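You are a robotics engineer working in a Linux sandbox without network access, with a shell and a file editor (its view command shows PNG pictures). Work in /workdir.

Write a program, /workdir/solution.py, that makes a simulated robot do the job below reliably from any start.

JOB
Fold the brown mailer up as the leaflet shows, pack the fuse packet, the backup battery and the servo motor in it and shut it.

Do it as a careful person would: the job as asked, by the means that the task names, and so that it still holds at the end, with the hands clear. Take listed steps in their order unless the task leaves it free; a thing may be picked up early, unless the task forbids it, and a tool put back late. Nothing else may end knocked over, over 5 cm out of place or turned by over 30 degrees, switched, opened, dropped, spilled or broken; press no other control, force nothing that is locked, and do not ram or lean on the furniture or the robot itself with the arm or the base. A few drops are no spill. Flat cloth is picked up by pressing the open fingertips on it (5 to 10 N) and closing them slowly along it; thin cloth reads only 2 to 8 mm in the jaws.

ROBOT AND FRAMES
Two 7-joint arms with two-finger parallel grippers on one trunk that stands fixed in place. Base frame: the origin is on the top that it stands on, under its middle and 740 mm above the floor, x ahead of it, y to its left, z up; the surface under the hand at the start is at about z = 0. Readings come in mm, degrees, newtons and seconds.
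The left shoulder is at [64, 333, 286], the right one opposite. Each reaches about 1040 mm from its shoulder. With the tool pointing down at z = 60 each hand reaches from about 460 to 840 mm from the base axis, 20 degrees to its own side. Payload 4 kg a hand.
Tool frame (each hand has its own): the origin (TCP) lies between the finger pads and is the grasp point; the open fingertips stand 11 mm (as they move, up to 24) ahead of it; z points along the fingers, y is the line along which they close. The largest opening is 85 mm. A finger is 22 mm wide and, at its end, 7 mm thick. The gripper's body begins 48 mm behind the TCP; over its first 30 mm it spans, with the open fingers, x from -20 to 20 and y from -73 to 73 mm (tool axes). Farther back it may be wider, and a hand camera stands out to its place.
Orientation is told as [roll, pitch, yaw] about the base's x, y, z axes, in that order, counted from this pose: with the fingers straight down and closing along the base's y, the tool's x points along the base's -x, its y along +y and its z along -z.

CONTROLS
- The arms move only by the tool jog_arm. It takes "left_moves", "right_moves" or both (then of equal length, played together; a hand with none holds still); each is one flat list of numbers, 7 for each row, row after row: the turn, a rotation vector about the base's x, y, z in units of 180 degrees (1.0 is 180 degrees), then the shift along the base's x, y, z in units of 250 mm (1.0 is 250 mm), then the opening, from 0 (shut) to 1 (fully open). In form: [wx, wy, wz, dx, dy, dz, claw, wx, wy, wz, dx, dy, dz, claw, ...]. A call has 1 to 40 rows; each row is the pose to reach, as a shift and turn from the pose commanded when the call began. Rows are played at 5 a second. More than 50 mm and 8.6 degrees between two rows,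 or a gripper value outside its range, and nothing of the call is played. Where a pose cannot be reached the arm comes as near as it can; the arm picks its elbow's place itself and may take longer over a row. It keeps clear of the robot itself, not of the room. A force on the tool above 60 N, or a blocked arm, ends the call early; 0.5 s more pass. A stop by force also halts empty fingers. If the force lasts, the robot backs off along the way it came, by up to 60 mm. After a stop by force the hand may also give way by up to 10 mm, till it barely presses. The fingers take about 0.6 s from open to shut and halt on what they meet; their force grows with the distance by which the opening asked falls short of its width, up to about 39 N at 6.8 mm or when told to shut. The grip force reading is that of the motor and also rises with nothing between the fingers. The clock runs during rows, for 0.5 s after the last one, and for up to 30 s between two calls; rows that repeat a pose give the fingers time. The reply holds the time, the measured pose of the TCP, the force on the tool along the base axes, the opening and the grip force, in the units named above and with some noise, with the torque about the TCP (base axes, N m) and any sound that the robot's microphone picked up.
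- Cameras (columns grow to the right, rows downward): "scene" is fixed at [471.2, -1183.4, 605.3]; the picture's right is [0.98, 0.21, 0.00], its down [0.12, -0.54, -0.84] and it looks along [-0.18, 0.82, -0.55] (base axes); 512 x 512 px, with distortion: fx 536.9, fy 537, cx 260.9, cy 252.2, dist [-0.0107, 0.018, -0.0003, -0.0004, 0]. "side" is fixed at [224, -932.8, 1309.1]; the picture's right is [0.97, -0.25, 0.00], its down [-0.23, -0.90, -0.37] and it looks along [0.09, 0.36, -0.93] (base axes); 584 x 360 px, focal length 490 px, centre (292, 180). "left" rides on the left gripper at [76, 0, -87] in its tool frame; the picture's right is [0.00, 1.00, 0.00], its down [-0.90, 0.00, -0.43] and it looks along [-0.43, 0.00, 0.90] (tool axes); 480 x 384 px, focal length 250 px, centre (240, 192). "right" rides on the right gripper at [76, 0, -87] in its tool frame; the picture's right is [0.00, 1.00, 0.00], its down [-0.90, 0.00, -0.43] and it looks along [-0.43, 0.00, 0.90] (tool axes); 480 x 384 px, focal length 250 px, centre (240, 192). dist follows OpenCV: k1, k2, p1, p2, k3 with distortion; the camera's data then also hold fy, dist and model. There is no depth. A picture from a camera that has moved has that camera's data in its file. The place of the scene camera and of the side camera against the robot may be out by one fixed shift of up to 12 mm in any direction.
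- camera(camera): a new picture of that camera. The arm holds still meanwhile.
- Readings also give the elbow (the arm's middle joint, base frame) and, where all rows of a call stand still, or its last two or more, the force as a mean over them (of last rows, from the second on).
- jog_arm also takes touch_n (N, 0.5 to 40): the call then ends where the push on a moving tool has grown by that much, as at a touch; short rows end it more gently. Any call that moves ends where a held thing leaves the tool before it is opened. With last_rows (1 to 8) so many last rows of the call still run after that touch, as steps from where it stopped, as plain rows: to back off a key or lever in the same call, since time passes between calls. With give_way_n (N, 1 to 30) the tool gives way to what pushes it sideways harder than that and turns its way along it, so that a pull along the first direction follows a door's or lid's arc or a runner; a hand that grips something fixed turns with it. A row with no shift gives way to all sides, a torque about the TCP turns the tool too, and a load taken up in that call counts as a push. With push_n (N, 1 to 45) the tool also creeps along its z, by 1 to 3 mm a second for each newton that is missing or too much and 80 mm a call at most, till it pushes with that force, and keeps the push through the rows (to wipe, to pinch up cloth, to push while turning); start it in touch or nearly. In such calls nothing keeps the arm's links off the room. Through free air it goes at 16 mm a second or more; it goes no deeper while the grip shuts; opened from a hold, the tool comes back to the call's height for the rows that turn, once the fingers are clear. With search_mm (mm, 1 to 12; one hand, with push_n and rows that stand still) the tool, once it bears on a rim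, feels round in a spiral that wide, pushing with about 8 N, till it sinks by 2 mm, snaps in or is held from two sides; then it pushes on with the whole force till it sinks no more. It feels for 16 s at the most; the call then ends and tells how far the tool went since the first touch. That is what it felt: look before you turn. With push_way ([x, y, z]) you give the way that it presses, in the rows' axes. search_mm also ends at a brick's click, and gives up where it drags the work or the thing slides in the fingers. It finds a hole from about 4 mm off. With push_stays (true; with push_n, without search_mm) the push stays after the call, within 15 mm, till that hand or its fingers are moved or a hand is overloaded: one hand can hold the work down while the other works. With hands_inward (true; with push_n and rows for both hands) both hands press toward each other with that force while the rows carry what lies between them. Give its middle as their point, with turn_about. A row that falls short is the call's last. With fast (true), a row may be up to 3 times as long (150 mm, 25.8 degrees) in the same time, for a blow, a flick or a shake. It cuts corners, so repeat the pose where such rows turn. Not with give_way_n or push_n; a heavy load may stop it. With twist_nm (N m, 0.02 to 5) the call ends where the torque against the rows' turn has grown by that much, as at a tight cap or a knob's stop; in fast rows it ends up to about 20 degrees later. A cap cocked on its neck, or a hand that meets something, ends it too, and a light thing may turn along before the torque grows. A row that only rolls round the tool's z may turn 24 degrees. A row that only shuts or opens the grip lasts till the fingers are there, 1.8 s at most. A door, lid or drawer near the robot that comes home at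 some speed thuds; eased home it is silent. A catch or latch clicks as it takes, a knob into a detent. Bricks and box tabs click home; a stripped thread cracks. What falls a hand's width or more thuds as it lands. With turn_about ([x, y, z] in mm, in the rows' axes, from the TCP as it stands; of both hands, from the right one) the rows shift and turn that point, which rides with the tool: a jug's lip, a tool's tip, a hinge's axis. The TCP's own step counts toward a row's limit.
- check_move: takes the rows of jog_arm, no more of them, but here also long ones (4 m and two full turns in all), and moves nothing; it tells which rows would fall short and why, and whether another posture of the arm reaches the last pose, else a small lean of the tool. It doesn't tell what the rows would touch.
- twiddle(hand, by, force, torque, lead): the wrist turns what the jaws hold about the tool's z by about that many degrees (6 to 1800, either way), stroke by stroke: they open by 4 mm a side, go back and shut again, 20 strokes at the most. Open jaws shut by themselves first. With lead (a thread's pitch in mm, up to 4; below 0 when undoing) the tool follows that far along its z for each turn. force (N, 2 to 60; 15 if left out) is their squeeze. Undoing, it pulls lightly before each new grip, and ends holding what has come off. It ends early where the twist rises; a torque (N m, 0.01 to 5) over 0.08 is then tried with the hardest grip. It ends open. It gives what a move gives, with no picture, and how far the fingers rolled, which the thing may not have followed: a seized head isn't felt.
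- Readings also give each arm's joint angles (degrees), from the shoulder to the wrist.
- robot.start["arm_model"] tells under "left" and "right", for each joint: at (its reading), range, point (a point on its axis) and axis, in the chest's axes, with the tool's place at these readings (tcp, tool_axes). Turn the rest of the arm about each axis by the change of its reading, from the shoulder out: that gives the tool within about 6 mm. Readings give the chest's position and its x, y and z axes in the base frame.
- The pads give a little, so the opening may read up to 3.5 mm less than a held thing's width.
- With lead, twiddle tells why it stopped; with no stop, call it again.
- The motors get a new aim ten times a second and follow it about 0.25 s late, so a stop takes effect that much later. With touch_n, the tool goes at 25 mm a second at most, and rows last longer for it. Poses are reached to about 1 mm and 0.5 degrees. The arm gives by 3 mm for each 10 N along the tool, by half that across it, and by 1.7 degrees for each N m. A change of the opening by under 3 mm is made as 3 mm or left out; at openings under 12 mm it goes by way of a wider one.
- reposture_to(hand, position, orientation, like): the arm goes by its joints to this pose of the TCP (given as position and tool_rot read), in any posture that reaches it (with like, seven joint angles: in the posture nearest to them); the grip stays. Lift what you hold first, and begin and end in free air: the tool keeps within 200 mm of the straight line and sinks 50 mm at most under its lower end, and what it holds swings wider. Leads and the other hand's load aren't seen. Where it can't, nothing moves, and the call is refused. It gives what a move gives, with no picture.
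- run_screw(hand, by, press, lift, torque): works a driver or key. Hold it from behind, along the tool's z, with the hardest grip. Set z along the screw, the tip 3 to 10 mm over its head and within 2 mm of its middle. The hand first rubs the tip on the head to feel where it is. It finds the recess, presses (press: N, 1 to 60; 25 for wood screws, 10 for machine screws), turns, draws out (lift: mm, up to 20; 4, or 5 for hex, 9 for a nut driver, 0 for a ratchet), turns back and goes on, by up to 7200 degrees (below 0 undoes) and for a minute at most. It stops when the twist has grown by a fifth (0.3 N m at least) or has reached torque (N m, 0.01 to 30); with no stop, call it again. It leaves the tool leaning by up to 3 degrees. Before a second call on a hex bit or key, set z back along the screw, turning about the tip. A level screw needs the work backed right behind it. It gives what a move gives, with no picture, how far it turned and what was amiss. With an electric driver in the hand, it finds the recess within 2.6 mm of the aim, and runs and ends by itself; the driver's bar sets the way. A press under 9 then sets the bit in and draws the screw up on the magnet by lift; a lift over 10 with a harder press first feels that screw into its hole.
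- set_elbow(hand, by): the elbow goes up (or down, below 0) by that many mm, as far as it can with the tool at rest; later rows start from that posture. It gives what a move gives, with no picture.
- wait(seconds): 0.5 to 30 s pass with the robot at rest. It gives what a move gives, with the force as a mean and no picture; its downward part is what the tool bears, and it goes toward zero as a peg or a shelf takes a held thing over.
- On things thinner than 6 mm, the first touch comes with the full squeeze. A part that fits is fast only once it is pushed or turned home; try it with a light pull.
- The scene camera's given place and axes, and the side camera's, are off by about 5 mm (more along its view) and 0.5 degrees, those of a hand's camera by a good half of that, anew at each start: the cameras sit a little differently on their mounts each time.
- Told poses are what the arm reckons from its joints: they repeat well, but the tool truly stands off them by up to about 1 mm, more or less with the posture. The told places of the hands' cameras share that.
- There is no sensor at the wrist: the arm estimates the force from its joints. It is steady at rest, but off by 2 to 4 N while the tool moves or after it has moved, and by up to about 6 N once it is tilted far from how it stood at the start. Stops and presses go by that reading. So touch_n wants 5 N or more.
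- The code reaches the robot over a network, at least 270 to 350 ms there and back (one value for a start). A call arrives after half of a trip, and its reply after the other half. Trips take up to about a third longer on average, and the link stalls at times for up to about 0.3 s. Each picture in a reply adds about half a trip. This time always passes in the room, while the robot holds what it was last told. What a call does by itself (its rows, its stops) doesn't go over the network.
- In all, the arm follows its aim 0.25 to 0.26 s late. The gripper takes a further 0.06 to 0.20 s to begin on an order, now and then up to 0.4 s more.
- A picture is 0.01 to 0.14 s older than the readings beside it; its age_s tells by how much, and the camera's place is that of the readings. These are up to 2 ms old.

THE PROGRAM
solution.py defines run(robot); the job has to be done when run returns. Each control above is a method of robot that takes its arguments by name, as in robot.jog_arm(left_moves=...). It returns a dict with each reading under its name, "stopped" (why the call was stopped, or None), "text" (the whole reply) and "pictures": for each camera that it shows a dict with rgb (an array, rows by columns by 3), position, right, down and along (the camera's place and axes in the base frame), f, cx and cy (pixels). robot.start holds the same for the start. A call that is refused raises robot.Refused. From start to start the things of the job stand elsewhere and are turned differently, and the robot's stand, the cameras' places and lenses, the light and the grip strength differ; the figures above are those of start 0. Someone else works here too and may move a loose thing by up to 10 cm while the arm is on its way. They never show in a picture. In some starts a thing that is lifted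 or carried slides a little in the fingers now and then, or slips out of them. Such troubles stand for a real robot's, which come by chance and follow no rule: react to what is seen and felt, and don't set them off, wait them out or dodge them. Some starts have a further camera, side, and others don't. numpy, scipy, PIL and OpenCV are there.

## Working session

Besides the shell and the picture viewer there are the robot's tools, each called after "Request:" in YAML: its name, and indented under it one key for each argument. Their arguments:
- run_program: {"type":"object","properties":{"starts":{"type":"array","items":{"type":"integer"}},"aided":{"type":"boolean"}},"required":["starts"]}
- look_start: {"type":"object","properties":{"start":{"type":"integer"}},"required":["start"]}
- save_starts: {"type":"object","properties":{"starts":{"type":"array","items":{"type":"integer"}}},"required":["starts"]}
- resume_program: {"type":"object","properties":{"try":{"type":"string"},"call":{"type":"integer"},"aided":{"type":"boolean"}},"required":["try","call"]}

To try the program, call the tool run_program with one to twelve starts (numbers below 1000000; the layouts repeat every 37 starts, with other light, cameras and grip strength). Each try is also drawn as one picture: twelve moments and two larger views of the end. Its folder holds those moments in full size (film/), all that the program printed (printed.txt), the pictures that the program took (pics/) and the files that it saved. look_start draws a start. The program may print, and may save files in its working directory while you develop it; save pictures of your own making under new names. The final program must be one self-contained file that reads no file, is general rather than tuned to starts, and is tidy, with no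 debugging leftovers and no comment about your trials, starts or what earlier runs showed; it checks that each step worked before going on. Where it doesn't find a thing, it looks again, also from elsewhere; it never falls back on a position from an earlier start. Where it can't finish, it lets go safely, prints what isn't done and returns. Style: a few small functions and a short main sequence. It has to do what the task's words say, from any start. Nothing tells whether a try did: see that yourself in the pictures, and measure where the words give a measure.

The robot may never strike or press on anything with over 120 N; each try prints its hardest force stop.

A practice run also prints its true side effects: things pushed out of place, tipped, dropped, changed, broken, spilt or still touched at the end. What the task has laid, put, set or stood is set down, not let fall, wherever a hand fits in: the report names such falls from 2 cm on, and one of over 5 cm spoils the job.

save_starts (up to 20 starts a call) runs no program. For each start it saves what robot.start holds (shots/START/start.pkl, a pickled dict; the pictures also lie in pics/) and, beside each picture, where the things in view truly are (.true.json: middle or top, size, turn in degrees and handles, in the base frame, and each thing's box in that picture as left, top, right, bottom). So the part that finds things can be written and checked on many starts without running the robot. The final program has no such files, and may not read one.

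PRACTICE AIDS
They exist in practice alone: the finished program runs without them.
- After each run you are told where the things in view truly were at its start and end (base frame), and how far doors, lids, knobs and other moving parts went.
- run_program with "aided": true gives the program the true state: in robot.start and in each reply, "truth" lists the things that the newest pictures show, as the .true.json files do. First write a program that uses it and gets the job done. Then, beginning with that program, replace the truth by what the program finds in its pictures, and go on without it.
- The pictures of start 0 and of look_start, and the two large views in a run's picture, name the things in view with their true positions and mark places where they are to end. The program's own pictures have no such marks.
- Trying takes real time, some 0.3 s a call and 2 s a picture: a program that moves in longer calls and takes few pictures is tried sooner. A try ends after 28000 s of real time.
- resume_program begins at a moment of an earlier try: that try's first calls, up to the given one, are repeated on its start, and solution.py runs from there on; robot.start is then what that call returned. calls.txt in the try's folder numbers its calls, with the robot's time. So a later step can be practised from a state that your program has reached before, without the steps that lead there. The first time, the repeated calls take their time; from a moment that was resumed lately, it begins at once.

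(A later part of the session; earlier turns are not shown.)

```bash
cd /workdir && cat steps.py
```

```text
# ---------------------------------------------------------------- finding the work

BENCH = Frame(0, 0, -45)                # u runs along the bench's front edge, v toward the leaflet
LEFT_REST = BENCH.pose((170, 90, 280), (-10, 0), RIGHTWARD)
RIGHT_REST = BENCH.pose((620, -90, 300), camera=RIGHTWARD)
LOOKOUTS = [BENCH.pose((620, -90, 330), (0, -15), BACK), BENCH.pose((600, -70, 170), camera=RIGHTWARD),
            BENCH.pose((560, -30, 330), (0, 15), FRONT)]
READY_JOINTS = {'left': [76, 8, 0, 100, 6, 64, -33], 'right': [-43, 5, 0, 95, -15, 80, 90]}
# Where the mailer is put so that both hands can reach what is to be folded next.
FOR_BACK, FOR_SIDES, FOR_LID = Frame(272, -456, -70), Frame(385, -335, -55), Frame(412, -298, -50)
STRIP = 800                             # the bench's u of the strip that the folding leaves free


class Mailer(Frame):
    """Where the mailer lies, and how far its creases are folded."""

    def __init__(self, place):
        super().__init__(*place.xy, place.yaw)
        self.folds = {}

    def put(self, place):
        self.xy, self.yaw = place.xy, place.yaw

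    def nudge(self, u, v):
        self.xy = self.world([u, v])

    def off(self, place):
        """About how far its ends are from where they would be at place."""
        return np.linalg.norm(place.xy - self.xy) + 2 * abs(wrap(place.yaw - self.yaw))


def get_ready(arms):
    arms.travel({'left': [LEFT_REST], 'right': [LOOKOUTS[0]]})
    for hand, joints in READY_JOINTS.items():
        arms.repose(hand, joints)


def survey(arms):
    """Finds the flat mailer, and measures by it how the right camera sits on its mount."""
    for attempt in range(3):
        arms.mounts['right'][:] = 0
        views = [arms.view('right', raised(pose, 25 * attempt)) for pose in LOOKOUTS]
        guess = search(views[-1], Frame(*BENCH.world([480, -70]), 0), {}, range(0, 360, 5))
        place, _, share = fit(views, guess, {}, mount=True)
        note(arms, 'survey', place, share=share, mount=arms.mounts['right'])  # dev
        if share > .7:
            return Mailer(place), views
    raise Unfinished('the flat mailer was not found')


def measure(view, box, creases, turns):
    place, folds = search(view, box, box.folds, turns), dict(box.folds)
    for crease in creases:
        folds[crease] = scan(view, place, folds, crease)
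    return fit([view], place, folds, creases)


def inspect(arms, box, viewpoint, creases=(), hand='right', held=False):
    """Measures the named creases and, unless a hand holds it, the mailer's place, seen from viewpoint(box)."""
    for attempt in range(4):
        view = arms.view(hand, raised(viewpoint(box), 50 * (attempt % 2)))
        place, folds, share = measure(view, box, creases, range(-6, 7, 3))
        if share < .5 and not held:
            place, folds, share = measure(view, box, creases, range(-45, 46, 3))
        note(arms, 'inspect', place, view=view, guess=box, creases=creases, share=share, **{c: folds[c] for c in creases})  # dev
        if share < .5:
            continue
        moved, box.folds = box.off(place), folds
        if not held:
            box.put(place)
        if held or moved < 30:
            return view
    raise Unfinished('the mailer does not look as it should')


def room_lean(box, u, v):
    """A lean along the mailer that keeps the right wrist off its own base."""
    base = box.local(BASES['right'])
    return np.interp(np.hypot(u - base[0], v - base[1]), [200, 290], [20, 0]) * np.sign(u - base[0])


def over_base(box):
    return box.pose((80, -10, 160), (room_lean(box, 80, -10), 0), RIGHTWARD)


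def beside_lid(box):
    return box.pose((140, -30, 160), camera=RIGHTWARD)


def into_box(box):
    return box.pose((0, -15, 130), (0, -12))


# ---------------------------------------------------------------- holding and moving the mailer

def pinch(arms, hand, grip):
    """Shuts the jaws on a standing wall."""
    arms.go(hand, grip)
    note(arms, 'pinch', gap=arms.gap(hand))  # dev
    if not 1.5 < arms.gap(hand) < 5:
        raise Unfinished('the jaws missed the wall')


def slide(arms, box, goal):
    """Moves the mailer over the bench by its front wall."""
    def grip(frame, z, claw):
        return frame.pose((65, -57.5, z), (room_lean(frame, 65, -57.5), 0), RIGHTWARD, claw)

    turn = wrap(goal.yaw - box.yaw)
    drawn = BENCH.world([BENCH.local(goal.xy)[0], BENCH.local(box.xy)[1]])      # first away from what lies beside it
    way = [Frame(*drawn + (goal.xy - drawn) * min(1, share * max(1, abs(turn) / 60)), box.yaw + turn * share)
           for share in np.linspace(0, 1, int(abs(turn) // 6) + 2)]
    arms.fly('right', grip(box, 95, .6), grip(box, 38, .6))
    pinch(arms, 'right', grip(box, 38, 0))
    arms.go('right', *[grip(frame, 38, 0) for frame in way], step=25)
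    arms.go('right', grip(goal, 38, .4))
    arms.fly('right', grip(goal, 100, .4))
    box.put(goal)


def bring(arms, box, goal, viewpoint, creases):
    """Makes sure that the mailer lies at goal, and measures how it lies there."""
    for _ in range(3):
        inspect(arms, box, viewpoint, creases)
        if box.off(goal) < 18:
            return
        slide(arms, box, goal)
    raise Unfinished('the mailer could not be moved')


@contextmanager
def front_held(arms, box, side, u):
    """The hand of that side holds the mailer by its front wall meanwhile."""
    hand = SIDES[side]

    def grip(z, claw):
        return box.pose((side * u - (z - 38) * .4 * (side < 0), -57.5, z), (-22 * (side < 0), 0), RIGHTWARD, claw)

    arms.fly(hand, grip(130, .5), grip(38, .5))
    pinch(arms, hand, grip(38, 0))
    box.folds['front'] = 90
    yield
    arms.fly(hand, grip(38, .5), grip(38, .5), grip(130, .5), box.pose((side * 190, -40, 140), (side * 20, 0), RIGHTWARD))


# ---------------------------------------------------------------- the three things

# Each thing's length and width, the opening that takes it, and its u in the box.
THINGS = {'fuse packet': (62, 36, 50, -52), 'backup battery': (52, 33, 47, 52), 'servo motor': (54, 35, 52, 0)}


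def locate(arms, name, views=()):
    """Where a thing lies: by the views, else by new ones from the lookouts."""
    for pose in (None, *LOOKOUTS[::-1], raised(LOOKOUTS[1], 160)):
        if pose is not None:
            views = [arms.view('right', at_least(arms.aim['right'], 300), at_least(pose, 300), pose)]
        score, place = max((find_thing(view, name, BENCH.world([640, -30]), 300) for view in views),
                           key=lambda found: found[0], default=(0, None))
        note(arms, 'locate', place, name=name, score=score)  # dev
        if score > .5:
            return place
    raise Unfinished(f'the {name} was not found')


def thing_grip(place, z, gap):
    """The jaws across a thing's width, with the camera turned away from the leaflet."""
    heading = BENCH.yaw - 50 + wrap(place.yaw - BENCH.yaw + 50, 180)
    return Frame(*place.xy, heading + 90).pose((0, 0, z), (0, -12), FRONT, gap / 85)


def sight(arms, name, place):
    """Brings the right hand over a thing, and follows it if it has been moved."""
    for _ in range(5):
        view = arms.view('right', thing_grip(place, 120, 0))
        score, seen = find_thing(view, name, place.xy)
        note(arms, 'sight', seen, view=view, name=name, score=score)  # dev
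        if score > .45 and np.linalg.norm(seen.xy - place.xy) < 30:
            return seen
        place = seen if score > .45 else locate(arms, name)
    raise Unfinished(f'the {name} was not found')


def holds(arms, name):
    return abs(arms.gap('right') - THINGS[name][1]) < 7.5


def pick_up(arms, name, place):
    """Takes a thing in the right hand's jaws, and tells where it lay."""
    _, width, opening, _ = THINGS[name]
    for _ in range(4):
        place = sight(arms, name, place)
        arms.fly('right', thing_grip(place, 80, opening), thing_grip(place, 32, opening))
        if not arms.go('right', thing_grip(place, 6.5, opening), step=5, touch_n=8):
            arms.go('right', thing_grip(place, 6.5, width - 10), rest=2)
            note(arms, 'gripped', name=name, gap=arms.gap('right'))  # dev
            if holds(arms, name):
                return place
            arms.go('right', thing_grip(place, 6.5, opening), rest=1)
        arms.fly('right', thing_grip(place, 60, opening))
    raise Unfinished(f'the {name} could not be picked up')


def set_down(arms, name, way, descent):
    """Carries the held thing along way and lowers it along descent until it bears. If it meets something
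    too soon it is taken back to where it lay. Tells whether it was set down where it should."""
    def carry(poses, **options):
        if holds(arms, name):
            arms.go('right', *[with_claw(pose, (width - 10) / 85) for pose in poses], loaded=True, **options)

    width, origin = THINGS[name][1], arms.aim['right']
    carry(way)
    carry(descent, step=5, touch_n=6)
    note(arms, 'set', name=name, gap=arms.gap('right'), z=arms.aim['right'][2])  # dev
    arrived = holds(arms, name) and arms.aim['right'][2] < 30
    if not arrived:
        carry([at_least(arms.aim['right'], way[-1][2]), *way[::-1], raised(origin, 20)])
        carry([raised(origin, -6)], step=5, touch_n=6)
    free = with_claw(raised(arms.aim['right'], .5), (arms.gap('right') + 8) / 85)
    arms.go('right', free, rest=2)
    arms.fly('right', *[with_claw(pose, free[6]) for pose in descent[-2::-1] if arrived], at_least(free, 100), step=25)
    return arrived


def in_the_way(name, place):
    corners = BENCH.local(place.world(CORNERS * THINGS[name][:2]))
    return corners[:, 0].min() < STRIP - 32


def free_spot(name, places):
    """The place on the free strip that is nearest to a thing and clear of the others."""
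    spots = [BENCH.world([STRIP, v]) for v in range(-205, 151, 5)]
    others = [place.xy for other, place in places.items() if other != name]
    spots = [xy for xy in spots if np.linalg.norm(others - xy, axis=1).min() >= 85]
    return Frame(*min(spots, key=lambda xy: np.linalg.norm(xy - places[name].xy)), BENCH.yaw - 90)


def make_room(arms, views):
    """Sets the things that lie where the mailer needs room aside, and tells where all of them lie."""
    for _ in range(6):
        places = {name: locate(arms, name, views) for name in THINGS}
        strays = [name for name in THINGS if in_the_way(name, places[name])]
        if not strays:
            return places
        for name in strays:
            places[name] = place = pick_up(arms, name, places[name])
            places[name] = spot = free_spot(name, places)
            if not set_down(arms, name, [thing_grip(place, 32, 0), thing_grip(spot, 32, 0)], [thing_grip(spot, 0, 0)]):
                break
        views = [arms.view('right', LOOKOUTS[2])]
    raise Unfinished('the things could not be set aside')


def pack(arms, box, name, places):
    u = THINGS[name][3]

    def inside(z, share):
        pose = box.pose((u * share, min(0, 10 - z / 4), z), (0, -12))
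        return swung(pose, pose[:3], box.way(0, 1), -16 * u / 52)

    def packed():
        score, seen = find_thing(inspect(arms, box, into_box), name, box.xy, top=20)
        note(arms, 'packed', seen, name=name, score=score)  # dev
        return score > .4 and np.all(abs(box.local(seen.xy)) < [76, 44])

    if packed():
        return True
    places[name] = place = pick_up(arms, name, places[name])
    lift = 32 if box.local(place.xy)[0] > 220 else 90
    way = [thing_grip(place, lift, 0), box.pose((160, -20, 90), (0, -12)), inside(90, .6), inside(75, .7)]
    set_down(arms, name, way, [inside(60, .8), inside(24, 1), inside(3, 1)])
    return packed()


# ---------------------------------------------------------------- front and back wall

def drag_clear(arms, box):
    """Drags the flat mailer along until its front ear can rise without meeting the right arm's base."""
    for _ in range(6):
        inspect(arms, box, over_base, ['front'] if box.folds else [])
        u, v = box.local(BASES['right'])
        beside = max(-119.5 - v, v + 10, 0)
        short = np.sqrt(max(70 ** 2 - beside ** 2, 0)) + 148 - abs(u)
        if beside > 70 or short < 6:
            return
        start, way = box.pose((60, 0, 12), (room_lean(box, 60, 0), 0), RIGHTWARD), -np.sign(u) * (short + 3)
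        arms.fly('right', start)
        arms.touch('right')
        arms.go('right', arms.aim['right'], shifted(arms.aim['right'], box.way(1.5 * way, 0)),
                step=6, rest=2, push_n=12, push_way=[0, 0, -1])
        box.nudge(way, 0)
        note(arms, 'dragged', box, short=short)  # dev
        arms.fly('right', raised(arms.aim['right'], 40))
    raise Unfinished('the mailer could not be drawn clear of the arm')


def raise_front(arms, box):
    """The left hand holds the base down. The right one lifts the wall by friction on its edge,
    gets under it and folds it well past upright, for the card springs back."""
    drag_clear(arms, box)
    left, right, inward = unit(box.local(BASES['left'])), box.local(BASES['right']), box.way(0, 1)
    u = max((-70, -35, 35, 70), key=lambda u: 3 * min(np.hypot(u - right[0], 126 + right[1]), 290) - u * left[0])
    hold = box.pose((u + 45 * left[0], 35, 16), 35 * left, np.degrees(np.arctan2(left[1], left[0])) - 90)

    def at(out, z, lean=0):
        return box.pose((u, -57.5 - out, z), (room_lean(box, u, -126), -lean), FRONT, spot=(-11, 0))

    def arc(fold):
        out, z = polar(np.interp(fold, [15, 45, 70, 90], [57, 54, 50, 48]), fold)
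        z = np.interp(fold, [15, 45, 70, 90], [4, 32, 43, 48]) if fold < 90 else z + 2
        return at(out + 1.5, z, np.interp(fold, [45, 90], [0, 15]))

    arms.fly('right', at(69, 200), at(69, 60))
    arms.travel({'right': [at(69, 60), at(69, 9)], 'left': [shifted(hold, 60 * unit(hold[3:5]), 200), hold]})
    arms.pin('left', brace=-7 * inward)
    table = arms.touch('right')
    if box.folds.get('front', 0) < 20:
        push = dict(push_n=17, push_way=[*inward, 0])
        arms.go('right', at(58, table), step=3, rest=5, **push)
        edge = arms.aim['right']
        note(arms, 'edge', box, hand='right')  # dev
        lift = [shifted(edge, inward * (62 - out), z) for out, z in (polar(62, fold) for fold in range(3, 46, 3))]
        arms.go('right', *lift, **push)
        note(arms, 'lifted', box, hand='right')  # dev
        box.nudge(0, box.local(edge[:2])[1] + 119.5)
        arms.fly('right', shifted(arms.aim['right'], -25 * inward, -15), at(68, table + 4), step=15)
    arms.go('right', *map(arc, (*range(15, 60, 5), *range(60, 141, 10), 143)))
    arms.wait(10)
    note(arms, 'over', box)  # dev
    arms.fly('right', arc(115), arc(90), at(25, 55, 15), at(25, 95, 5), step=20)
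    arms.unpin('left', raised(hold, 70), FOR_BACK.pose((-280, 60, 150), (-30, 0), RIGHTWARD))
    box.folds['front'] = 84
    inspect(arms, box, over_base, ['front'])
    return box.folds['front'] > 68


def raise_back(arms, box):
    """The left hand holds the left wall down. The right one lifts the far edge of the tuck, swings
< truncated lines 340-355 >
... return tip(*polar(46, fold) + [1.5, 2], np.interp(fold, [110, 160], [30, 5]))

    standing = box.folds.get('back', 0) > 30
    bring(arms, box, FOR_BACK, beside_lid if standing else over_base, ['front'])
    hold, near = box.pose((-140, 0, 20), (-35, 0), RIGHTWARD), box.pose((-250, 10, 70), (-35, 0), RIGHTWARD)
    arms.fly('left', near, raised(hold, 20), hold)
    arms.pin('left', brace=box.way(0, 3))
    if standing:
        arms.fly('right', raised(beside_lid(box), 120), tip(100, 280, 0))
    else:
        arms.fly('right', pad(200, 120, 8), pad(238, 30, 8), pad(238, 9, 8))
        table = arms.touch('right')
        arms.go('right', pad(227, table, 8), step=3, rest=5, push_n=8, push_way=[*box.way(0, -1), 0])
        note(arms, 'edge', box, hand='right')  # dev
        box.nudge(0, box.local(arms.aim['right'][:2])[1] - 287)
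        arms.go('right', *map(chord, (*np.arange(1, 11, 1.5), *range(13, 26, 3))))
        note(arms, 'c25', box, hand='right')  # dev
        arms.go('right', pad(222, 80, 12), pad(236, 50, 20), pad(234, table + 3, 25), step=20)
        arms.go('right', *map(face, (*range(2, 21, 3), *range(25, 46, 5), *range(51, 76, 6), *range(82, 111, 7))))
        note(arms, 'p110', box, hand='right')  # dev
        arms.go('right', face(100), face(90), pad(0, 260, 10))
    arms.go('right', tip(150, 240, 25), tip(195, 170, 35), tip(175, 90, 40))
    arms.go('right', tip(120, 55, 40), tip(50, 46, 40), step=25)
    arms.go('right', tip(1.5, 46, 38), step=20, turn=6)
    arms.go('right', *map(arc, (100, 110, 120, 130, 140, 150, 158)), step=12)
    arms.wait(12)
    note(arms, 'over', box)  # dev
    arms.go('right', arc(135), arc(115), arc(95), tip(20, 55, 35), tip(90, 90, 30), step=20)
    arms.unpin('left', raised(hold, 20), near)
    arms.fly('right', tip(100, 180, 20), tip(100, 280, 0), raised(beside_lid(box), 120))
    box.folds.update({'back': 85, 'lid': 9, 'left back ear': -12, 'right back ear': -12})
    inspect(arms, box, beside_lid, ['back', 'lid'])
    return box.folds['back'] > 76


# ---------------------------------------------------------------- ears and side walls

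def fold_ears(arms, box, side):
    """Folds both ears of one side in, well past square."""
    hand = SIDES[side]
    ears = [hand + ' front ear', hand + ' back ear']

    def at(u, v, z, out=35, inward=0):
        return box.pose((side * u, wall * v, z), (side * out, -wall * inward))

    def arc(fold):
        c, s = polar(1, fold)
        off, radius = 1.5 + 11 * abs(c) + 6 * abs(s), np.interp(fold, [30, 90], [43, 38])
        return at(95 + radius * c + off * s, 59 - radius * s + off * c, np.interp(fold, [110, 145], [15, 10]),
                  np.interp(fold, [45, 90], [45, 38]) if wall > 0 else 35, np.interp(fold, [80, 150], [0, 20]))

    def viewpoint(box):
        return box.pose((side * 180, 10, 150), (side * 15, 0), FRONT + side * 65)

    bring(arms, box, FOR_SIDES, beside_lid, ['back', 'lid'])
    with front_held(arms, box, -side, 70):
        for wall in (-1, 1):
            arms.fly(hand, *([at(175, 0, 30, 37), at(175, 95, 25, 37), at(140, 90, 15, 45)] if wall > 0
                             else [at(140, 90, 100), at(138, 90, 15)]))
            arms.go(hand, *map(arc, (*range(0, 91, 15), *range(100, 155, 10), 155)), step=20, rest=10)
            note(arms, 'ear', box, hand=hand)  # dev
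            arms.fly(hand, arc(135), arc(110), arc(85), at(150, 10, 30, 38), step=20)
        box.folds.update(dict.fromkeys(ears, 82))
        inspect(arms, box, viewpoint, ['back', *ears], hand, held=True)
    return min(box.folds[ear] for ear in ears) > 55


class SideWall:
    """The poses and strokes with which a hand rolls a side wall over the ears and into its slots."""

    def __init__(self, arms, box, side):
        self.arms, self.box, self.side, self.hand = arms, box, side, SIDES[side]

    def at(self, out, z, lean=0, gap=0, spot=0, camera=FRONT):
        side = self.side
        return self.box.pose((side * (98 + out), -18, z), (side * lean, 0), camera, gap / 85, (0, side * spot))

    def pad(self, out, z, lean=5, gap=51):
        return self.at(out, z, lean, gap, -gap / 2)

    def tip(self, out, z, lean):
        return self.at(out, z, lean, 0, 7)

    def flat(self, out, z, lean=0):
        return self.at(out, z, lean, camera=FRONT + self.side * 65)

    def jaws(self, inner, outer, z):
        return self.at((inner + outer) / 2, z, 0, outer - inner)

    def go(self, *path, **options):
        self.arms.go(self.hand, *path, **options)

    def curl(self):
        """Lifts the inner wall by its edge and curls it up on its own crease."""
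        arms, box, pad = self.arms, self.box, self.pad
        push = dict(push_n=9, push_way=[*box.way(-self.side, 0), 0])
        arms.fly(self.hand, pad(140, 130), pad(140, 9))
        table = arms.touch(self.hand)
        self.go(pad(128, table), step=3, rest=5, **push)
        note(arms, 'edge', self.box, hand=self.hand)  # dev
        self.go(raised(arms.aim[self.hand], 24), step=3, **push)
        self.go(*[pad(*polar(63, fold) + [66, table - np.interp(fold, [25, 90], [0, 10])])
                  for fold in range(35, 96, 10)], step=20)
        note(arms, 'curl', self.box, hand=self.hand)  # dev
        arms.fly(self.hand, pad(95, 45), pad(130, 40), pad(140, 75), self.tip(150, 70, 20), self.tip(140, 18, 30), step=25)

    def swing(self):
        """Gets under the curled edge and swings the whole wall up."""
        tip = self.tip
        arc = [tip(*polar(np.interp(fold, [20, 60], [73, 77]), fold), np.interp(fold, [50, 90], [40, 10]))
               for fold in (12, *range(20, 91, 10))]
        self.go(tip(100, 16, 40), *arc, step=13)
        note(self.arms, 'swing', self.box, hand=self.hand)  # dev
        self.arms.fly(self.hand, self.at(15, 100), self.at(75, 100, 20), step=25)

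    def press(self):
        """Pushes the wall upright and presses its rim flat over the ears."""
        flat = self.flat
        self.arms.fly(self.hand, flat(90, 100, 20), flat(85, 42, 25))
        self.go(flat(46, 47, 25), flat(31, 53, 25), flat(9, 56, 25), step=10)
        note(self.arms, 'upright', self.box, hand=self.hand)  # dev
        self.go(flat(9, 62, 25), flat(5, 68, 25), flat(-3, 71, 25), step=4)
        note(self.arms, 'peak', self.box, hand=self.hand)  # dev
        self.go(flat(-7, 66, 12), flat(-11, 61), flat(-15, 57), flat(-19, 52), step=3, rest=20)
        note(self.arms, 'press', self.box, hand=self.hand)  # dev
        self.arms.fly(self.hand, flat(-10, 75), flat(15, 100), self.at(75, 100, 20), step=20)

    def latch(self):
        """Gathers both walls between the jaws and wipes the inner one down till its tabs click home."""
        pad, jaws, clicks = self.pad, self.jaws, self.arms.clicks
        self.arms.fly(self.hand, pad(110, 60, 35, 30), pad(100, 30, 35, 30), step=25)
        note(self.arms, 'rest', self.box)  # dev
        self.go(pad(68, 44, 35, 30), pad(45, 53, 35, 30), pad(25, 55, 35, 30), pad(4, 52, 35, 30), step=10)
        self.go(pad(3, 50, 0, 42), jaws(-30, 3, 33), step=8, turn=4)
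        note(self.arms, 'E', self.box, hand=self.hand)  # dev
        self.go(jaws(-27, 2.5, 20), jaws(-20, 2, 16), step=4)
        self.go(jaws(-17, 1.5, 10), jaws(-14, 1, 4), jaws(-10.5, .5, -1), self.at(-3.3, -2), step=3.2, rest=3)
        self.go(self.at(-3.3, 10), step=1.5)
        note(self.arms, 'latched', self.box, hand=self.hand, clicks=self.arms.clicks - clicks)  # dev
        self.go(self.at(-3.3, 10, gap=26), rest=1)
        self.arms.fly(self.hand, self.at(-3.3, 110, gap=26), self.at(90, 140, 20), step=25)
        return self.arms.clicks > clicks


def roll_wall(arms, box, side):
    wall, hand = SideWall(arms, box, side), SIDES[side]
    bring(arms, box, FOR_SIDES if side > 0 else FOR_LID, beside_lid, ['back', 'lid'] if side > 0 else ['lid'])
    with front_held(arms, box, -side, 65):
        wall.curl()
        wall.swing()
        for _ in range(4):
            if wall.latch():
                break
            wall.press()
        else:
            raise SystemExit  # dev
    box.folds.update({hand + ' wall': 90, hand + ' rim': 80, hand + ' inner wall': 100,
                      hand + ' front ear': 90, hand + ' back ear': 90, 'back': 89})
    return True


# ---------------------------------------------------------------- the lid

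LID_HINGE, LID_LENGTH = np.array([0, 59.7, 64.5]), 111.6


def lid_tilt(box):
    return box.folds['back'] + box.folds['lid'] - 90


def on_lid(box, pose):
    """A pose that is meant for an upright lid, for the lid as it leans."""
    return swung(pose, box.world(LID_HINGE), box.way(1, 0), lid_tilt(box))


def fold_wing(arms, box, side):
    """One finger backs the lid while the other folds the wing nearly flat on it."""
    hand = SIDES[side]
    wing = hand + ' wing'

    def jaws(u, front, back):
        middle = LID_HINGE + [side * u, -(front + back) / 2, 48]
        return on_lid(box, box.pose(middle, (side * 45, 0), RIGHTWARD, (front - back) / 85))

    bring(arms, box, FOR_LID, beside_lid, ['lid'])
    with front_held(arms, box, -side, 45):
        arms.fly(hand, jaws(170, 40, -5), jaws(170, -28, -73), jaws(133, -28, -73))
        arms.go(hand, jaws(132, -5, -50), jaws(129, 15, -30), jaws(116, 32, -18), jaws(94, 38, -12), step=15)
        arms.go(hand, jaws(76, 33, -7), jaws(63, 19, -3), step=10)
        arms.go(hand, jaws(58, 8, -1.5), step=5, rest=15)
        note(arms, 'wing', box, hand=hand)  # dev
        arms.fly(hand, jaws(63, 20, -8), jaws(78, 36, -10), jaws(125, 36, -10), jaws(170, 40, -5), step=25)
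        arms.fly(hand, *straighten(box, side))
        box.folds[wing] = 96
        inspect(arms, box, lambda box: box.pose((side * 85, -20, 200), (side * 15, 0)), [wing], hand, held=True)
        arms.fly(hand, box.pose((side * 180, -30, 170), (side * 15, 0), RIGHTWARD))
    return box.folds[wing] > 70


def straighten(box, side):
    """A way up that bends the wrist back in the plane of its arm."""
    return [box.pose((side * 170, 20, 170), (side * 42, -side * 14), RIGHTWARD),
            box.pose((side * 170, 0, 200), (side * 14, -side * 4), RIGHTWARD)]


def fold_tuck(arms, box):
    """The left hand pinches the tuck from the side and rolls it forward."""
    crease = LID_HINGE + [0, 0, LID_LENGTH]

    def grip(fold, claw=0., u=60):
        pose = box.pose(crease + [-u, 0, 36], (-90, 0), RIGHTWARD, claw)
        return on_lid(box, swung(pose, box.world(crease), box.way(1, 0), fold))

    bring(arms, box, FOR_LID, beside_lid, ['lid'])
    with front_held(arms, box, 1, 45):
        arms.fly('left', box.pose((-130, 30, 215), (-43, 12), RIGHTWARD, .7), grip(0, .7, 105), grip(0, .7))
        pinch(arms, 'left', grip(0))
        arms.go('left', *map(grip, range(8, 129, 8)), rest=5)
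        note(arms, 'tuck', box, hand='left')  # dev
        arms.go('left', *map(grip, range(120, 70, -8)))
        arms.fly('left', grip(72, .3), grip(72, .3, 105), grip(60, .3, 150), *straighten(box, -1))
    box.folds['tuck'] = 68
    inspect(arms, box, lambda box: raised(beside_lid(box), 60), ['lid', 'tuck'])
    return box.folds['tuck'] > 50


def shut_lid(arms, box):
    """The left hand holds the box down by its rim. The right one takes lid and tuck between its open
    fingers, so that the tuck enters behind the front wall, and then presses the lid home."""
    def point(along, under, tilt):
        c, s = polar(1, tilt)
        return LID_HINGE + [25, -along * s - under * c, along * c - under * s]

    def hook(tilt, behind=0):
        back = point(np.interp(tilt, [20, 55], [90, 62]), -1.5 - behind, tilt)
        _, v, z = back - point(99.9, 33, tilt)
        gap = np.hypot(v, z)
        return box.pose(back, (0, -np.degrees(np.arctan2(z, v))), RIGHTWARD, gap / 85, (0, -gap / 2))

    def press(along, tilt, lean=0, gap=50):
        return box.pose(point(along, -1.5, tilt), (0, -lean), RIGHTWARD, gap / 85, (0, -gap / 2))

    bring(arms, box, FOR_LID, beside_lid, ['lid'])
    aside, tilt = box.pose((-170, 0, 130), (-22, 0), -155), round(lid_tilt(box))
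    arms.fly('left', aside, box.pose((-104, 15, 74), (-22, 0), -155))
    arms.pin('left', 20)
    arms.fly('right', raised(beside_lid(box), 80), raised(hook(tilt, 15), 75), step=30)
    arms.go('right', hook(tilt, 15), hook(tilt + 4), step=15)
    note(arms, 'hooked', box, hand='right')  # dev
    arms.go('right', *map(hook, (*range(tilt + 9, 56, 5), 58, 61, 64, 67)))
    note(arms, 't67', box, hand='right')  # dev
    arms.go('right', press(70, 69, 8, 70), press(82, 74, 0, 60), press(90, 79), step=6)
    arms.go('right', press(95, 85), press(95, 91), press(95, 95), step=3.5, rest=10)
    note(arms, 'pressed', box, hand='right')  # dev
    arms.fly('right', press(95, 85), press(95, 50), step=8)
    arms.unpin('left', aside, LEFT_REST)
    box.folds.update({'back': 90, 'lid': 90, 'tuck': 90})
    inspect(arms, box, lambda box: box.pose((150, -30, 110), (25, 0), RIGHTWARD), ['lid'])
    return box.folds['lid'] > 86


# ---------------------------------------------------------------- the job

def clear_hands(arms):
    """Lets go and takes both hands up and away."""
    for hand, rest in (('left', LEFT_REST), ('right', RIGHT_REST)):
        pose = arms.measured(hand)
        pose = with_claw(raised(pose, 3), min(1, (arms.gap(hand) + 15) / 85))
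        arms.go(hand, pose, rest=2)
        arms.fly(hand, at_least(pose, 280), step=25)
        arms.fly(hand, rest)


def insist(what, step, arms, *arguments):
    """Does a step until its own check passes."""
    reason = 'it would not stay'
    for _ in range(3):
        try:
            if step(arms, *arguments):
                return
        except (Unfinished, arms.robot.Refused) as trouble:
            reason = trouble
            note(arms, 'TROUBLE', what=what, why=str(trouble))  # dev
            clear_hands(arms)
        note(arms, 'AGAIN', what=what)  # dev
    raise Unfinished(f'{what}, and what follows ({reason})')


def do_job(arms):
    get_ready(arms)
    box, views = survey(arms)
    places = make_room(arms, views)
    insist('raising the front wall', raise_front, arms, box)
    insist('raising the back wall', raise_back, arms, box)
    for side in (-1, 1):
        insist(f'folding the {SIDES[side]} ears', fold_ears, arms, box, side)
    for side in (1, -1):
        insist(f'locking the {SIDES[side]} wall', roll_wall, arms, box, side)
    for name in THINGS:
        insist(f'packing the {name}', pack, arms, box, name, places)
    insist('folding the right wing', fold_wing, arms, box, 1)
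    insist('folding the tuck', fold_tuck, arms, box)
    insist('folding the left wing', fold_wing, arms, box, -1)
    insist('shutting the lid', shut_lid, arms, box)


def run(robot):
    robot = Logged(robot)  # dev
    arms = Arms(robot)
    try:
        do_job(arms)
    except (Unfinished, robot.Refused) as trouble:
        print('Not done:', trouble)
    clear_hands(arms)
    finish(arms)  # dev
```

```bash
cd /workdir && cat sight.py dev.py
```

```text
# ---------------------------------------------------------------- the mailer's shape

SIDES = {-1: 'left', 1: 'right'}


def cut_out():
    """Each panel of the flat mailer: the panel it hangs on, the way it points from its crease,
    and its outline, which begins on that crease."""
    def whole(*half):
        return [*half, *[(-u, v) for u, v in half[::-1]]]

    panels = {'base': (None, (0, 1), whole((98, -57.5), (98, 57.5))),
              'front': ('base', (0, -1), whole((95, -57.5), (95, -119.5))),
              'back': ('base', (0, 1), whole((95, 57.5), (95, 120.5))),
              'lid': ('back', (0, 1), whole((87, 120.5), (87, 232))),
              'tuck': ('lid', (0, 1), whole((83, 232), (83, 268), (78, 281), (65, 287)))}
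    ear = np.array([(95, 60), (148, 60), (148, 100), (123, 115), (95, 117)])
    for side, name in SIDES.items():
        for part, parent, outline in (
                ('front ear', 'front', ear * [1, -1]), ('back ear', 'back', ear),
                ('wing', 'lid', [(87, 122), (107, 131), (122, 144), (134, 160), (141, 173), (141, 204), (87, 223)]),
                ('wall', 'base', [(98, -57.5), (161.3, -57.5), (161.3, 57.5), (98, 57.5)]),
                ('rim', name + ' wall', [(161.3, -57.5), (168, -55), (168, 55), (161.3, 57.5)]),
                ('inner wall', name + ' rim', [(168, -55), (229, -52), (229, 52), (168, 55)])):
            panels[f'{name} {part}'] = (parent, (side, 0), np.multiply(outline, [side, 1]))
    return {name: (parent, np.cross([*way, 0], [0, 0, 1]), np.c_[outline, np.full(len(outline), 1.5)])
            for name, (parent, way, outline) in panels.items()}


PANELS = cut_out()


def shape(box, folds):
    """The panels' corners in the base frame, with the creases folded by so many degrees."""
    placed, corners = {None: (np.eye(3), np.zeros(3))}, []
    for name, (parent, axis, outline) in PANELS.items():
        turn, shift = placed[parent]
        fold = cv2.Rodrigues(np.radians(folds.get(name, 0.)) * axis)[0]
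        turn, shift = placed[name] = turn @ fold, shift + turn @ (outline[0] - fold @ outline[0])
        corners.append(box.world(outline @ turn.T + shift))
    return corners


def edge_weights():
    """Matrices that give points along the panels' edges, and the edges' ways, from all corners."""
    count = sum(len(outline) for *_, outline in PANELS.values())
    points, ways, first = [], [], 0
    for *_, outline in PANELS.values():
        for i in range(len(outline)):
            j = (i + 1) % len(outline)
            a, b = np.eye(count)[[first + i, first + j]]
            for t in np.linspace(0, 1, int(np.linalg.norm(outline[j] - outline[i]) // 5) + 2)[1:-1]:
                points.append(a + t * (b - a))
                ways.append(b - a)
        first += len(outline)
    return np.array(points), np.array(ways)


EDGE_POINTS, EDGE_WAYS = edge_weights()


# ---------------------------------------------------------------- seeing

OWN_FINGERS = np.array([(0, 372), (150, 278), (195, 270), (210, 212), (270, 212), (285, 270), (330, 278),
                        (480, 372), (480, 384), (0, 384)])


def ramp(x, low, high):
    return np.clip((x - low) / (high - low), 0, 1)


def sample(image, pixels):
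    x, y = np.moveaxis(np.float32(pixels), -1, 0)
    return cv2.remap(np.float32(image), x, y, cv2.INTER_LINEAR)


class View:
    """A hand camera's picture, taken with shut fingers, and what in it has the colour of card."""

    def __init__(self, picture, mount):
        self.picture, self.mount = picture, mount
        rgb = cv2.GaussianBlur(np.float32(picture['rgb']), (0, 0), .6) + 2
        self.clear = cv2.fillPoly(np.ones(rgb.shape[:2], np.float32), [OWN_FINGERS], 0)
        pixels = rgb[self.clear > 0]
        self.rgb = rgb / np.median(pixels[pixels[:, 2] > np.percentile(pixels[:, 2], 70)], axis=0)
        r, g, b = np.moveaxis(np.log(self.rgb), -1, 0)
        self.card = ramp(r - b, .07, .33) * ramp(g - b, 0, .08) * ramp(r - g, -.03, .04) * ramp(r - 2 * g + b, .25, .1)
        self.votes = (2 * self.card - 1) * self.clear * ramp(self.rgb.max(axis=2), .2, .3)

    def pixels(self, points, mount=None):
        """Where points show. The mount's error is a turn (degrees) and a shift in the camera's axes;
        its last number tells by how many pixels card looks larger than it is."""
        mount, picture = self.mount if mount is None else mount, self.picture
        seen = (points - picture['position']) @ np.c_[picture['right'], picture['down'], picture['along']]
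        seen = seen @ cv2.Rodrigues(np.radians(mount[:3]))[0] + mount[3:6]
        return seen[..., :2] / np.maximum(seen[..., 2:], 20) * picture['f'] + [picture['cx'] - .5, picture['cy'] - .5]

    def plan(self, image, xy, half, z=0, step=1.):
        """The image as seen from straight above, round xy; rows run along y and columns along x."""
        x, y = np.meshgrid(*[middle + np.arange(-half, half + step / 2, step) for middle in xy])
        return sample(image, self.pixels(np.dstack([x, y, np.full_like(x, z)])))

    def covered(self, corners):
        mask = np.zeros(self.card.shape, np.uint8)
        for panel in corners:
            cv2.fillPoly(mask, [np.int32(self.pixels(panel) * 16)], 1, shift=4)
        return mask

    def outline(self, corners, reach):
        """For the edge points on the mailer's outline: their numbers, outward normals, the card's edge
        nearest to them along those, and how plain that edge is."""
        points, ways = (weights @ np.vstack(corners) for weights in (EDGE_POINTS, EDGE_WAYS))
        at = self.pixels(points)
        normals = (self.pixels(points + .01 * ways) - at) @ spin(90)
        normals /= np.linalg.norm(normals, axis=1)[:, None] + 1e-9
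        inside = sample(self.covered(corners), at[:, None] + [[-2.5], [2.5]] * normals[:, None]) @ [1, -1]
        normals *= np.sign(inside)[:, None]
        offsets = np.arange(-reach - 2, reach + 2.1, .5)
        rays = at[:, None] + offsets[:, None] * normals[:, None]
        card = sample(self.card, rays)
        drops = card[:, :-8] - card[:, 8:]
        best = np.argmax(drops - .01 * abs(offsets[4:-4]), axis=1)
        near = np.take_along_axis(card, best[:, None] + np.arange(9), axis=1)
        plain = near[:, 0] - near[:, -1]
        edge = offsets[best] + np.clip((near - near[:, -1:]).sum(axis=1) / np.maximum(plain, .1) - .5, 0, 8) / 2
        keep = np.flatnonzero((abs(inside) > .9) & (sample(abs(self.votes) + 4 * self.card * (1 - self.card)
                                                           * self.clear, rays)[:, len(offsets) // 2 + 4:].min(axis=1) > .3))
        return keep, normals[keep], (at + edge[:, None] * normals)[keep], plain[keep]


def search(view, box, folds, turns):
    """The place near box, turned by one of turns, where the mailer's silhouette covers most card."""
    votes, best = view.plan(view.votes, box.xy, 520, step=4), (-np.inf, box)
    for turn in turns:
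        frame = Frame(*box.xy, box.yaw + turn)
        silhouette = np.zeros((171, 171), np.float32)
        eye = view.picture['position']
        for panel in shape(frame, folds):
            shadow = eye[:2] + (panel[:, :2] - eye[:2]) * eye[2] / (eye[2] - panel[:, 2:])
            cv2.fillPoly(silhouette, [np.int32((shadow - box.xy + 340) * 4)], 1, shift=4)
        _, score, _, at = cv2.minMaxLoc(cv2.matchTemplate(votes, silhouette, cv2.TM_CCORR))
        best = max(best, (score, Frame(*(box.xy + np.multiply(at, 4) - 180), frame.yaw)), key=lambda x: x[0])
    return best[1]


def scan(view, box, folds, crease):
    """The fold of a crease, within 90 degrees of what is expected, at which the silhouette covers most card."""
    def score(change):
        return (view.votes * view.covered(shape(box, {**folds, crease: expected + change}))).sum() - 3 * abs(change)

    expected = folds.get(crease, 0)
    return expected + max(range(-min(90, int(expected) + 12), 36, 3), key=score)


def fit(views, box, folds, creases=(), mount=False):
    """Lays the mailer's outline on the card's edges in the views. Gives its place, its folds with the named
    creases measured, and the share of the outline that matches. With mount, the camera's seat is measured too."""
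    def unpack(x):
        return Frame(*x[:3]), {**folds, **dict(zip(creases, x[10:]))}

    def misfit(x):
        points = EDGE_POINTS @ np.vstack(shape(*unpack(x)))
        return np.concatenate([((view.pixels(points[numbers], x[3:10]) - edges) * normals).sum(axis=1) + x[9]
                               for view, (numbers, normals, edges, _) in zip(views, found)])

    x = start = np.r_[box.xy, box.yaw, views[0].mount, [folds.get(name, 0.) for name in creases]]
    leeway = np.r_[30, 30, 10, np.array([.1, .1, .1, 1, 1, 1, .2]) * (1 if mount else 1e-3), np.full(len(creases), 10)]
    for reach in (10, 6, 4, 3):
        found = [view.outline(shape(*unpack(x)), reach) for view in views]
        plain = np.concatenate([edges[3] for edges in found]) > .45
        for _ in range(4):
            errors = misfit(x)
            slopes = np.column_stack([(misfit(x + .01 * e) - errors) * 100 for e in np.eye(len(x))])
            weighted = slopes.T * plain / (1 + (errors * 4 / reach) ** 2)
            x = x - np.linalg.solve(weighted @ slopes + np.diag(leeway ** -2.),
                                    weighted @ errors + (x - start) / leeway ** 2)
        if mount:
            views[0].mount[:] = x[3:10]
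    return *unpack(x), np.sum(plain & (abs(misfit(x)) < 1.5)) / max(len(plain), 100)


# What the top of each thing looks like round the spot where it is gripped, as patches: colour, weight,
# size and middle. The servo is gripped beside its shaft.
LOOKS = {'fuse packet': [('red', 2, (62, 13), (0, 11.5)), ('red', -1, (74, 25), (0, 11.5)),
                         ('dark', 1.6, (29, 9), (0, -12)), ('dark', -.8, (58, 9), (0, -12)),
                         ('card', -.5, (58, 20), (0, -7))],
         'backup battery': [('green', 1.5, (52, 33), (0, 0)), ('green', -2, (41, 19), (0, 0)),
                            ('green', -.5, (64, 45), (0, 0))],
         'servo motor': [('blue', 2, (31, 23), (-9, -5)), ('blue', -1, (45, 37), (-9, -5)),
                         ('black', .6, (36, 9), (-9, 12.5)), ('black', -.6, (36, 9), (-9, -22.5))]}
CORNERS = np.array([(-.5, -.5), (.5, -.5), (.5, .5), (-.5, .5)])


def find_thing(view, name, xy, half=130, top=17):
    """How well a thing's top shows within half of xy, from 0 to 1, and where, with u along its length."""
    step = half / 130
    r, g, b = np.moveaxis(np.log(view.rgb), -1, 0)
    colours = {'red': ramp(r - 2 * g + b, .06, .22) * ramp(r - b, 0, .1), 'green': ramp(g - np.maximum(r, b), .05, .25),
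               'blue': ramp(b - r, .25, .6) * ramp(b - g, .1, .25), 'dark': ramp(g, -.1, -.7),
               'black': ramp(b, -.6, -1), 'card': view.card}
    seen = view.clear * ramp(view.rgb.max(axis=2), .08, .14)
    plans = {colour: view.plan(colours[colour] * seen, xy, half, top, step) for colour, *_ in LOOKS[name]}
    size, best = int(42 / step), (0, None)
    for yaw in range(0, 360, 3):
        grid = Frame(0, 0, yaw).local(np.mgrid[-size:size + 1, -size:size + 1].T * step)
        patterns = dict.fromkeys(plans, 0)
        for colour, weight, extent, middle in LOOKS[name]:
            inside = ramp(abs(grid - middle) - np.divide(extent, 2), step / 2, -step / 2).prod(axis=2)
            patterns[colour] = patterns[colour] + weight * np.float32(inside)
        match = sum(cv2.matchTemplate(plans[colour], patterns[colour], cv2.TM_CCORR) for colour in plans)
        _, score, _, at = cv2.minMaxLoc(match / sum(p[p > 0].sum() for p in patterns.values()))
        if score > best[0]:
            best = score, Frame(*(xy + (np.add(at, size)) * step - half), yaw)
    return best


import pickle, os
np.set_printoptions(precision=1, suppress=True, linewidth=200)
LOG = []; TRUTH = {}; SHORTS = []
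def log(*a):
    LOG.append(' '.join(map(str, a)))
    if os.environ.get('FAKE'): return
    open('log.txt', 'a').write(LOG[-1] + '\n')
SHORT = lambda n: ''.join(w[0] for w in n.split()).upper() if n.count(' ') > 1 else n.split()[0]
class Logged:
    def __init__(s, r): s.r = r; s.start = r.start; s.Refused = r.Refused; s.n = 0; s.truth = r.start.get('truth'); s.clock = r.start['clock']
    def __getattr__(s, name):
        f = getattr(s.r, name)
        def call(**k):
            rep = f(**k); s.n += 1; s.truth = rep.get('truth'); s.clock = rep.get('clock', s.clock)
            extra = [l for l in rep['text'].split('\n') if l and not l.startswith(('clock', 'left_', 'right_', 'chest', 'left joints', 'right joints', 'stops so far'))]
            if extra and name != 'camera' and not ('touch_n' in k and 'changed by as much' in rep['text'] and len(extra) == 1): log('   #%d %s' % (s.n, name), [e[:170] for e in extra])
            return rep
        return call
def note(arms, tag, place=None, hand=None, view=None, guess=None, creases=None, **values):
    T = {x['name']: x for x in (arms.robot.truth or [])}; s = '#%d t%.0f %s' % (arms.robot.n, arms.robot.clock, tag)
    t = T.get(values.get('name', 'brown mailer'))
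    if t and place is not None: s += ' err%s' % np.r_[place.local(t['centre'][:2]), wrap(t['yaw'] - place.yaw, 180)].round(1) + (' tilt %s' % t['tilt'] if t.get('tilt') else '')
    elif place is not None: s += ' at%s' % np.r_[place.xy, place.yaw].round(1)
    s += ' ' + ' '.join('%s=%s' % (k, v if isinstance(v, str) else np.round(v, 2)) for k, v in values.items())
    if 'name' not in values: s += ' | ' + ' '.join('%s=%.0f' % (SHORT(n[13:]), x['now']) for n, x in sorted(T.items()) if n.startswith('brown mailer ') and abs(x.get('now', 0)) > 1.5)
    if hand:
        F = np.array(arms.reply[hand + '_ft_force'], float); F[:2] = F[:2] @ spin(place.yaw)
        s += ' | %s %s F%s gap %s J3 %.0f' % (hand[0], place.local(arms.measured(hand)[:3]).round(0).astype(int), F.round(0).astype(int), arms.gap(hand), arms.reply[hand + '_joint angles'][2])
        o = 'left' if hand == 'right' else 'right'
        if tag in ('edge', 'curl', 'upright', 'press', 'latched'): s += ' o%s' % place.local(arms.measured(o)[:3]).round(0).astype(int)
    log(s)
    if view is not None and not os.environ.get('FAKE'):
        pickle.dump(dict(pic=view.picture, mount=view.mount.copy(), truth=arms.robot.truth, tag=tag, creases=creases, values=values, place=place and (*place.xy, place.yaw),
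                         guess=guess and (*guess.xy, guess.yaw), folds=guess and dict(guess.folds)), open('v%03d.pkl' % arms.robot.n, 'wb'))
def finish(arms): log('end')

def resumed(arms, folds, shift=(0, 0), mount=None):
    t = [x for x in arms.robot.start['truth'] if x['name'] == 'brown mailer'][0]
    box = Mailer(Frame(*t['centre'][:2], t['yaw'])); box.nudge(*shift); box.folds = dict(folds)
    if mount is not None: arms.mounts['right'][:] = mount
    return box
EARS = {'front': 90, 'back': 82, 'lid': 10, 'left front ear': 82, 'left back ear': 80, 'right front ear': 82, 'right back ear': 80}
```

```bash
cd /workdir && cat runs/055_start33/log.txt | cut -c1-260 | head -60; cat x1.py; cat lg.sh
```

```text
start {'left_position': [355.7, -440.2, 35.8], 'left_tool_rot': [34.8, 0.0, -161.3], 'left_ft_force': [-0.4, 2.0, -1.1], 'left_wrist_torque': [-0.2, 0.1, 0.2], 'left_finger_gap': 0.0, 'left_gripper_force': 31.6, 'left_joint angles': [70.4, 65.6, 5.2, 56.9, -14
0 {'left_position': [355.3, -439.9, 32.0], 'left_tool_rot': [34.7, 0.0, -161.4], 'left_ft_force': [-0.3, 2.2, -0.5], 'left_wrist_torque': [-0.2, -0.2, 0.2], 'left_finger_gap': 0.0, 'left_gripper_force': 30.9, 'left_joint angles': [70.3, 65.9, 5.1, 57.0, -14.6,
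1 {'left_position': [355.1, -439.9, 28.9], 'left_tool_rot': [34.8, 0.0, -161.4], 'left_ft_force': [0.4, 1.8, -0.7], 'left_wrist_torque': [-0.2, -0.0, 0.2], 'left_finger_gap': 0.0, 'left_gripper_force': 31.0, 'left_joint angles': [70.3, 66.2, 5.0, 57.0, -14.6, 
2 {'left_position': [355.2, -439.7, 24.9], 'left_tool_rot': [34.7, 0.0, -161.4], 'left_ft_force': [0.0, 1.9, -0.5], 'left_wrist_torque': [-0.3, -0.0, 0.2], 'left_finger_gap': 0.0, 'left_gripper_force': 31.3, 'left_joint angles': [70.3, 66.5, 5.0, 57.1, -14.6, 
3 {'left_position': [355.5, -440.7, 24.6], 'left_tool_rot': [34.9, 0.0, -161.4], 'left_ft_force': [-0.2, 3.5, 2.3], 'left_wrist_torque': [-0.3, -0.0, 0.2], 'left_finger_gap': 0.0, 'left_gripper_force': 31.3, 'left_joint angles': [70.2, 66.6, 4.9, 57.0, -14.7, 
4 {'left_position': [355.5, -440.8, 24.1], 'left_tool_rot': [35.2, 0.0, -161.4], 'left_ft_force': [-1.0, 5.2, 5.6], 'left_wrist_torque': [-0.3, -0.0, 0.2], 'left_finger_gap': 0.0, 'left_gripper_force': 31.0, 'left_joint angles': [70.2, 66.6, 4.8, 57.3, -14.7, 
5 {'left_position': [356.0, -442.1, 23.8], 'left_tool_rot': [35.4, 0.0, -161.3], 'left_ft_force': [-1.3, 5.4, 8.1], 'left_wrist_torque': [-0.3, -0.1, 0.2], 'left_finger_gap': 0.0, 'left_gripper_force': 31.3, 'left_joint angles': [70.2, 66.8, 4.7, 57.2, -14.7, 
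6 {'left_position': [356.2, -442.5, 23.4], 'left_tool_rot': [35.5, 0.0, -161.3], 'left_ft_force': [-2.1, 7.8, 11.1], 'left_wrist_torque': [-0.4, -0.0, 0.2], 'left_finger_gap': 0.0, 'left_gripper_force': 31.7, 'left_joint angles': [70.1, 66.8, 4.6, 57.2, -14.8,
def do_job(arms):
    box = resumed(arms, {})
    def show(t): log(t, {k: np.round(v, 1).tolist() for k, v in arms.reply.items() if k.startswith('left') and k != 'left_elbow'})
    show('start')
    for k in range(7):
        arms.go('left', raised(arms.aim['left'], -3.5)); show(k)
    raise SystemExit
#!/bin/bash
# lg.sh run pattern : filtered logs of all starts of a run
for d in runs/$1_start*; do echo "== ${d##*_}"; grep -E "$2" $d/log.txt | sed -e 's/L[FB]E=[78][0-9] //g' -e 's/front=\(89\|90\) //' -e 's/  */ /g' -e 's/ J3 [-0-9]*//' | cut -c1-${3:-170}; done
```

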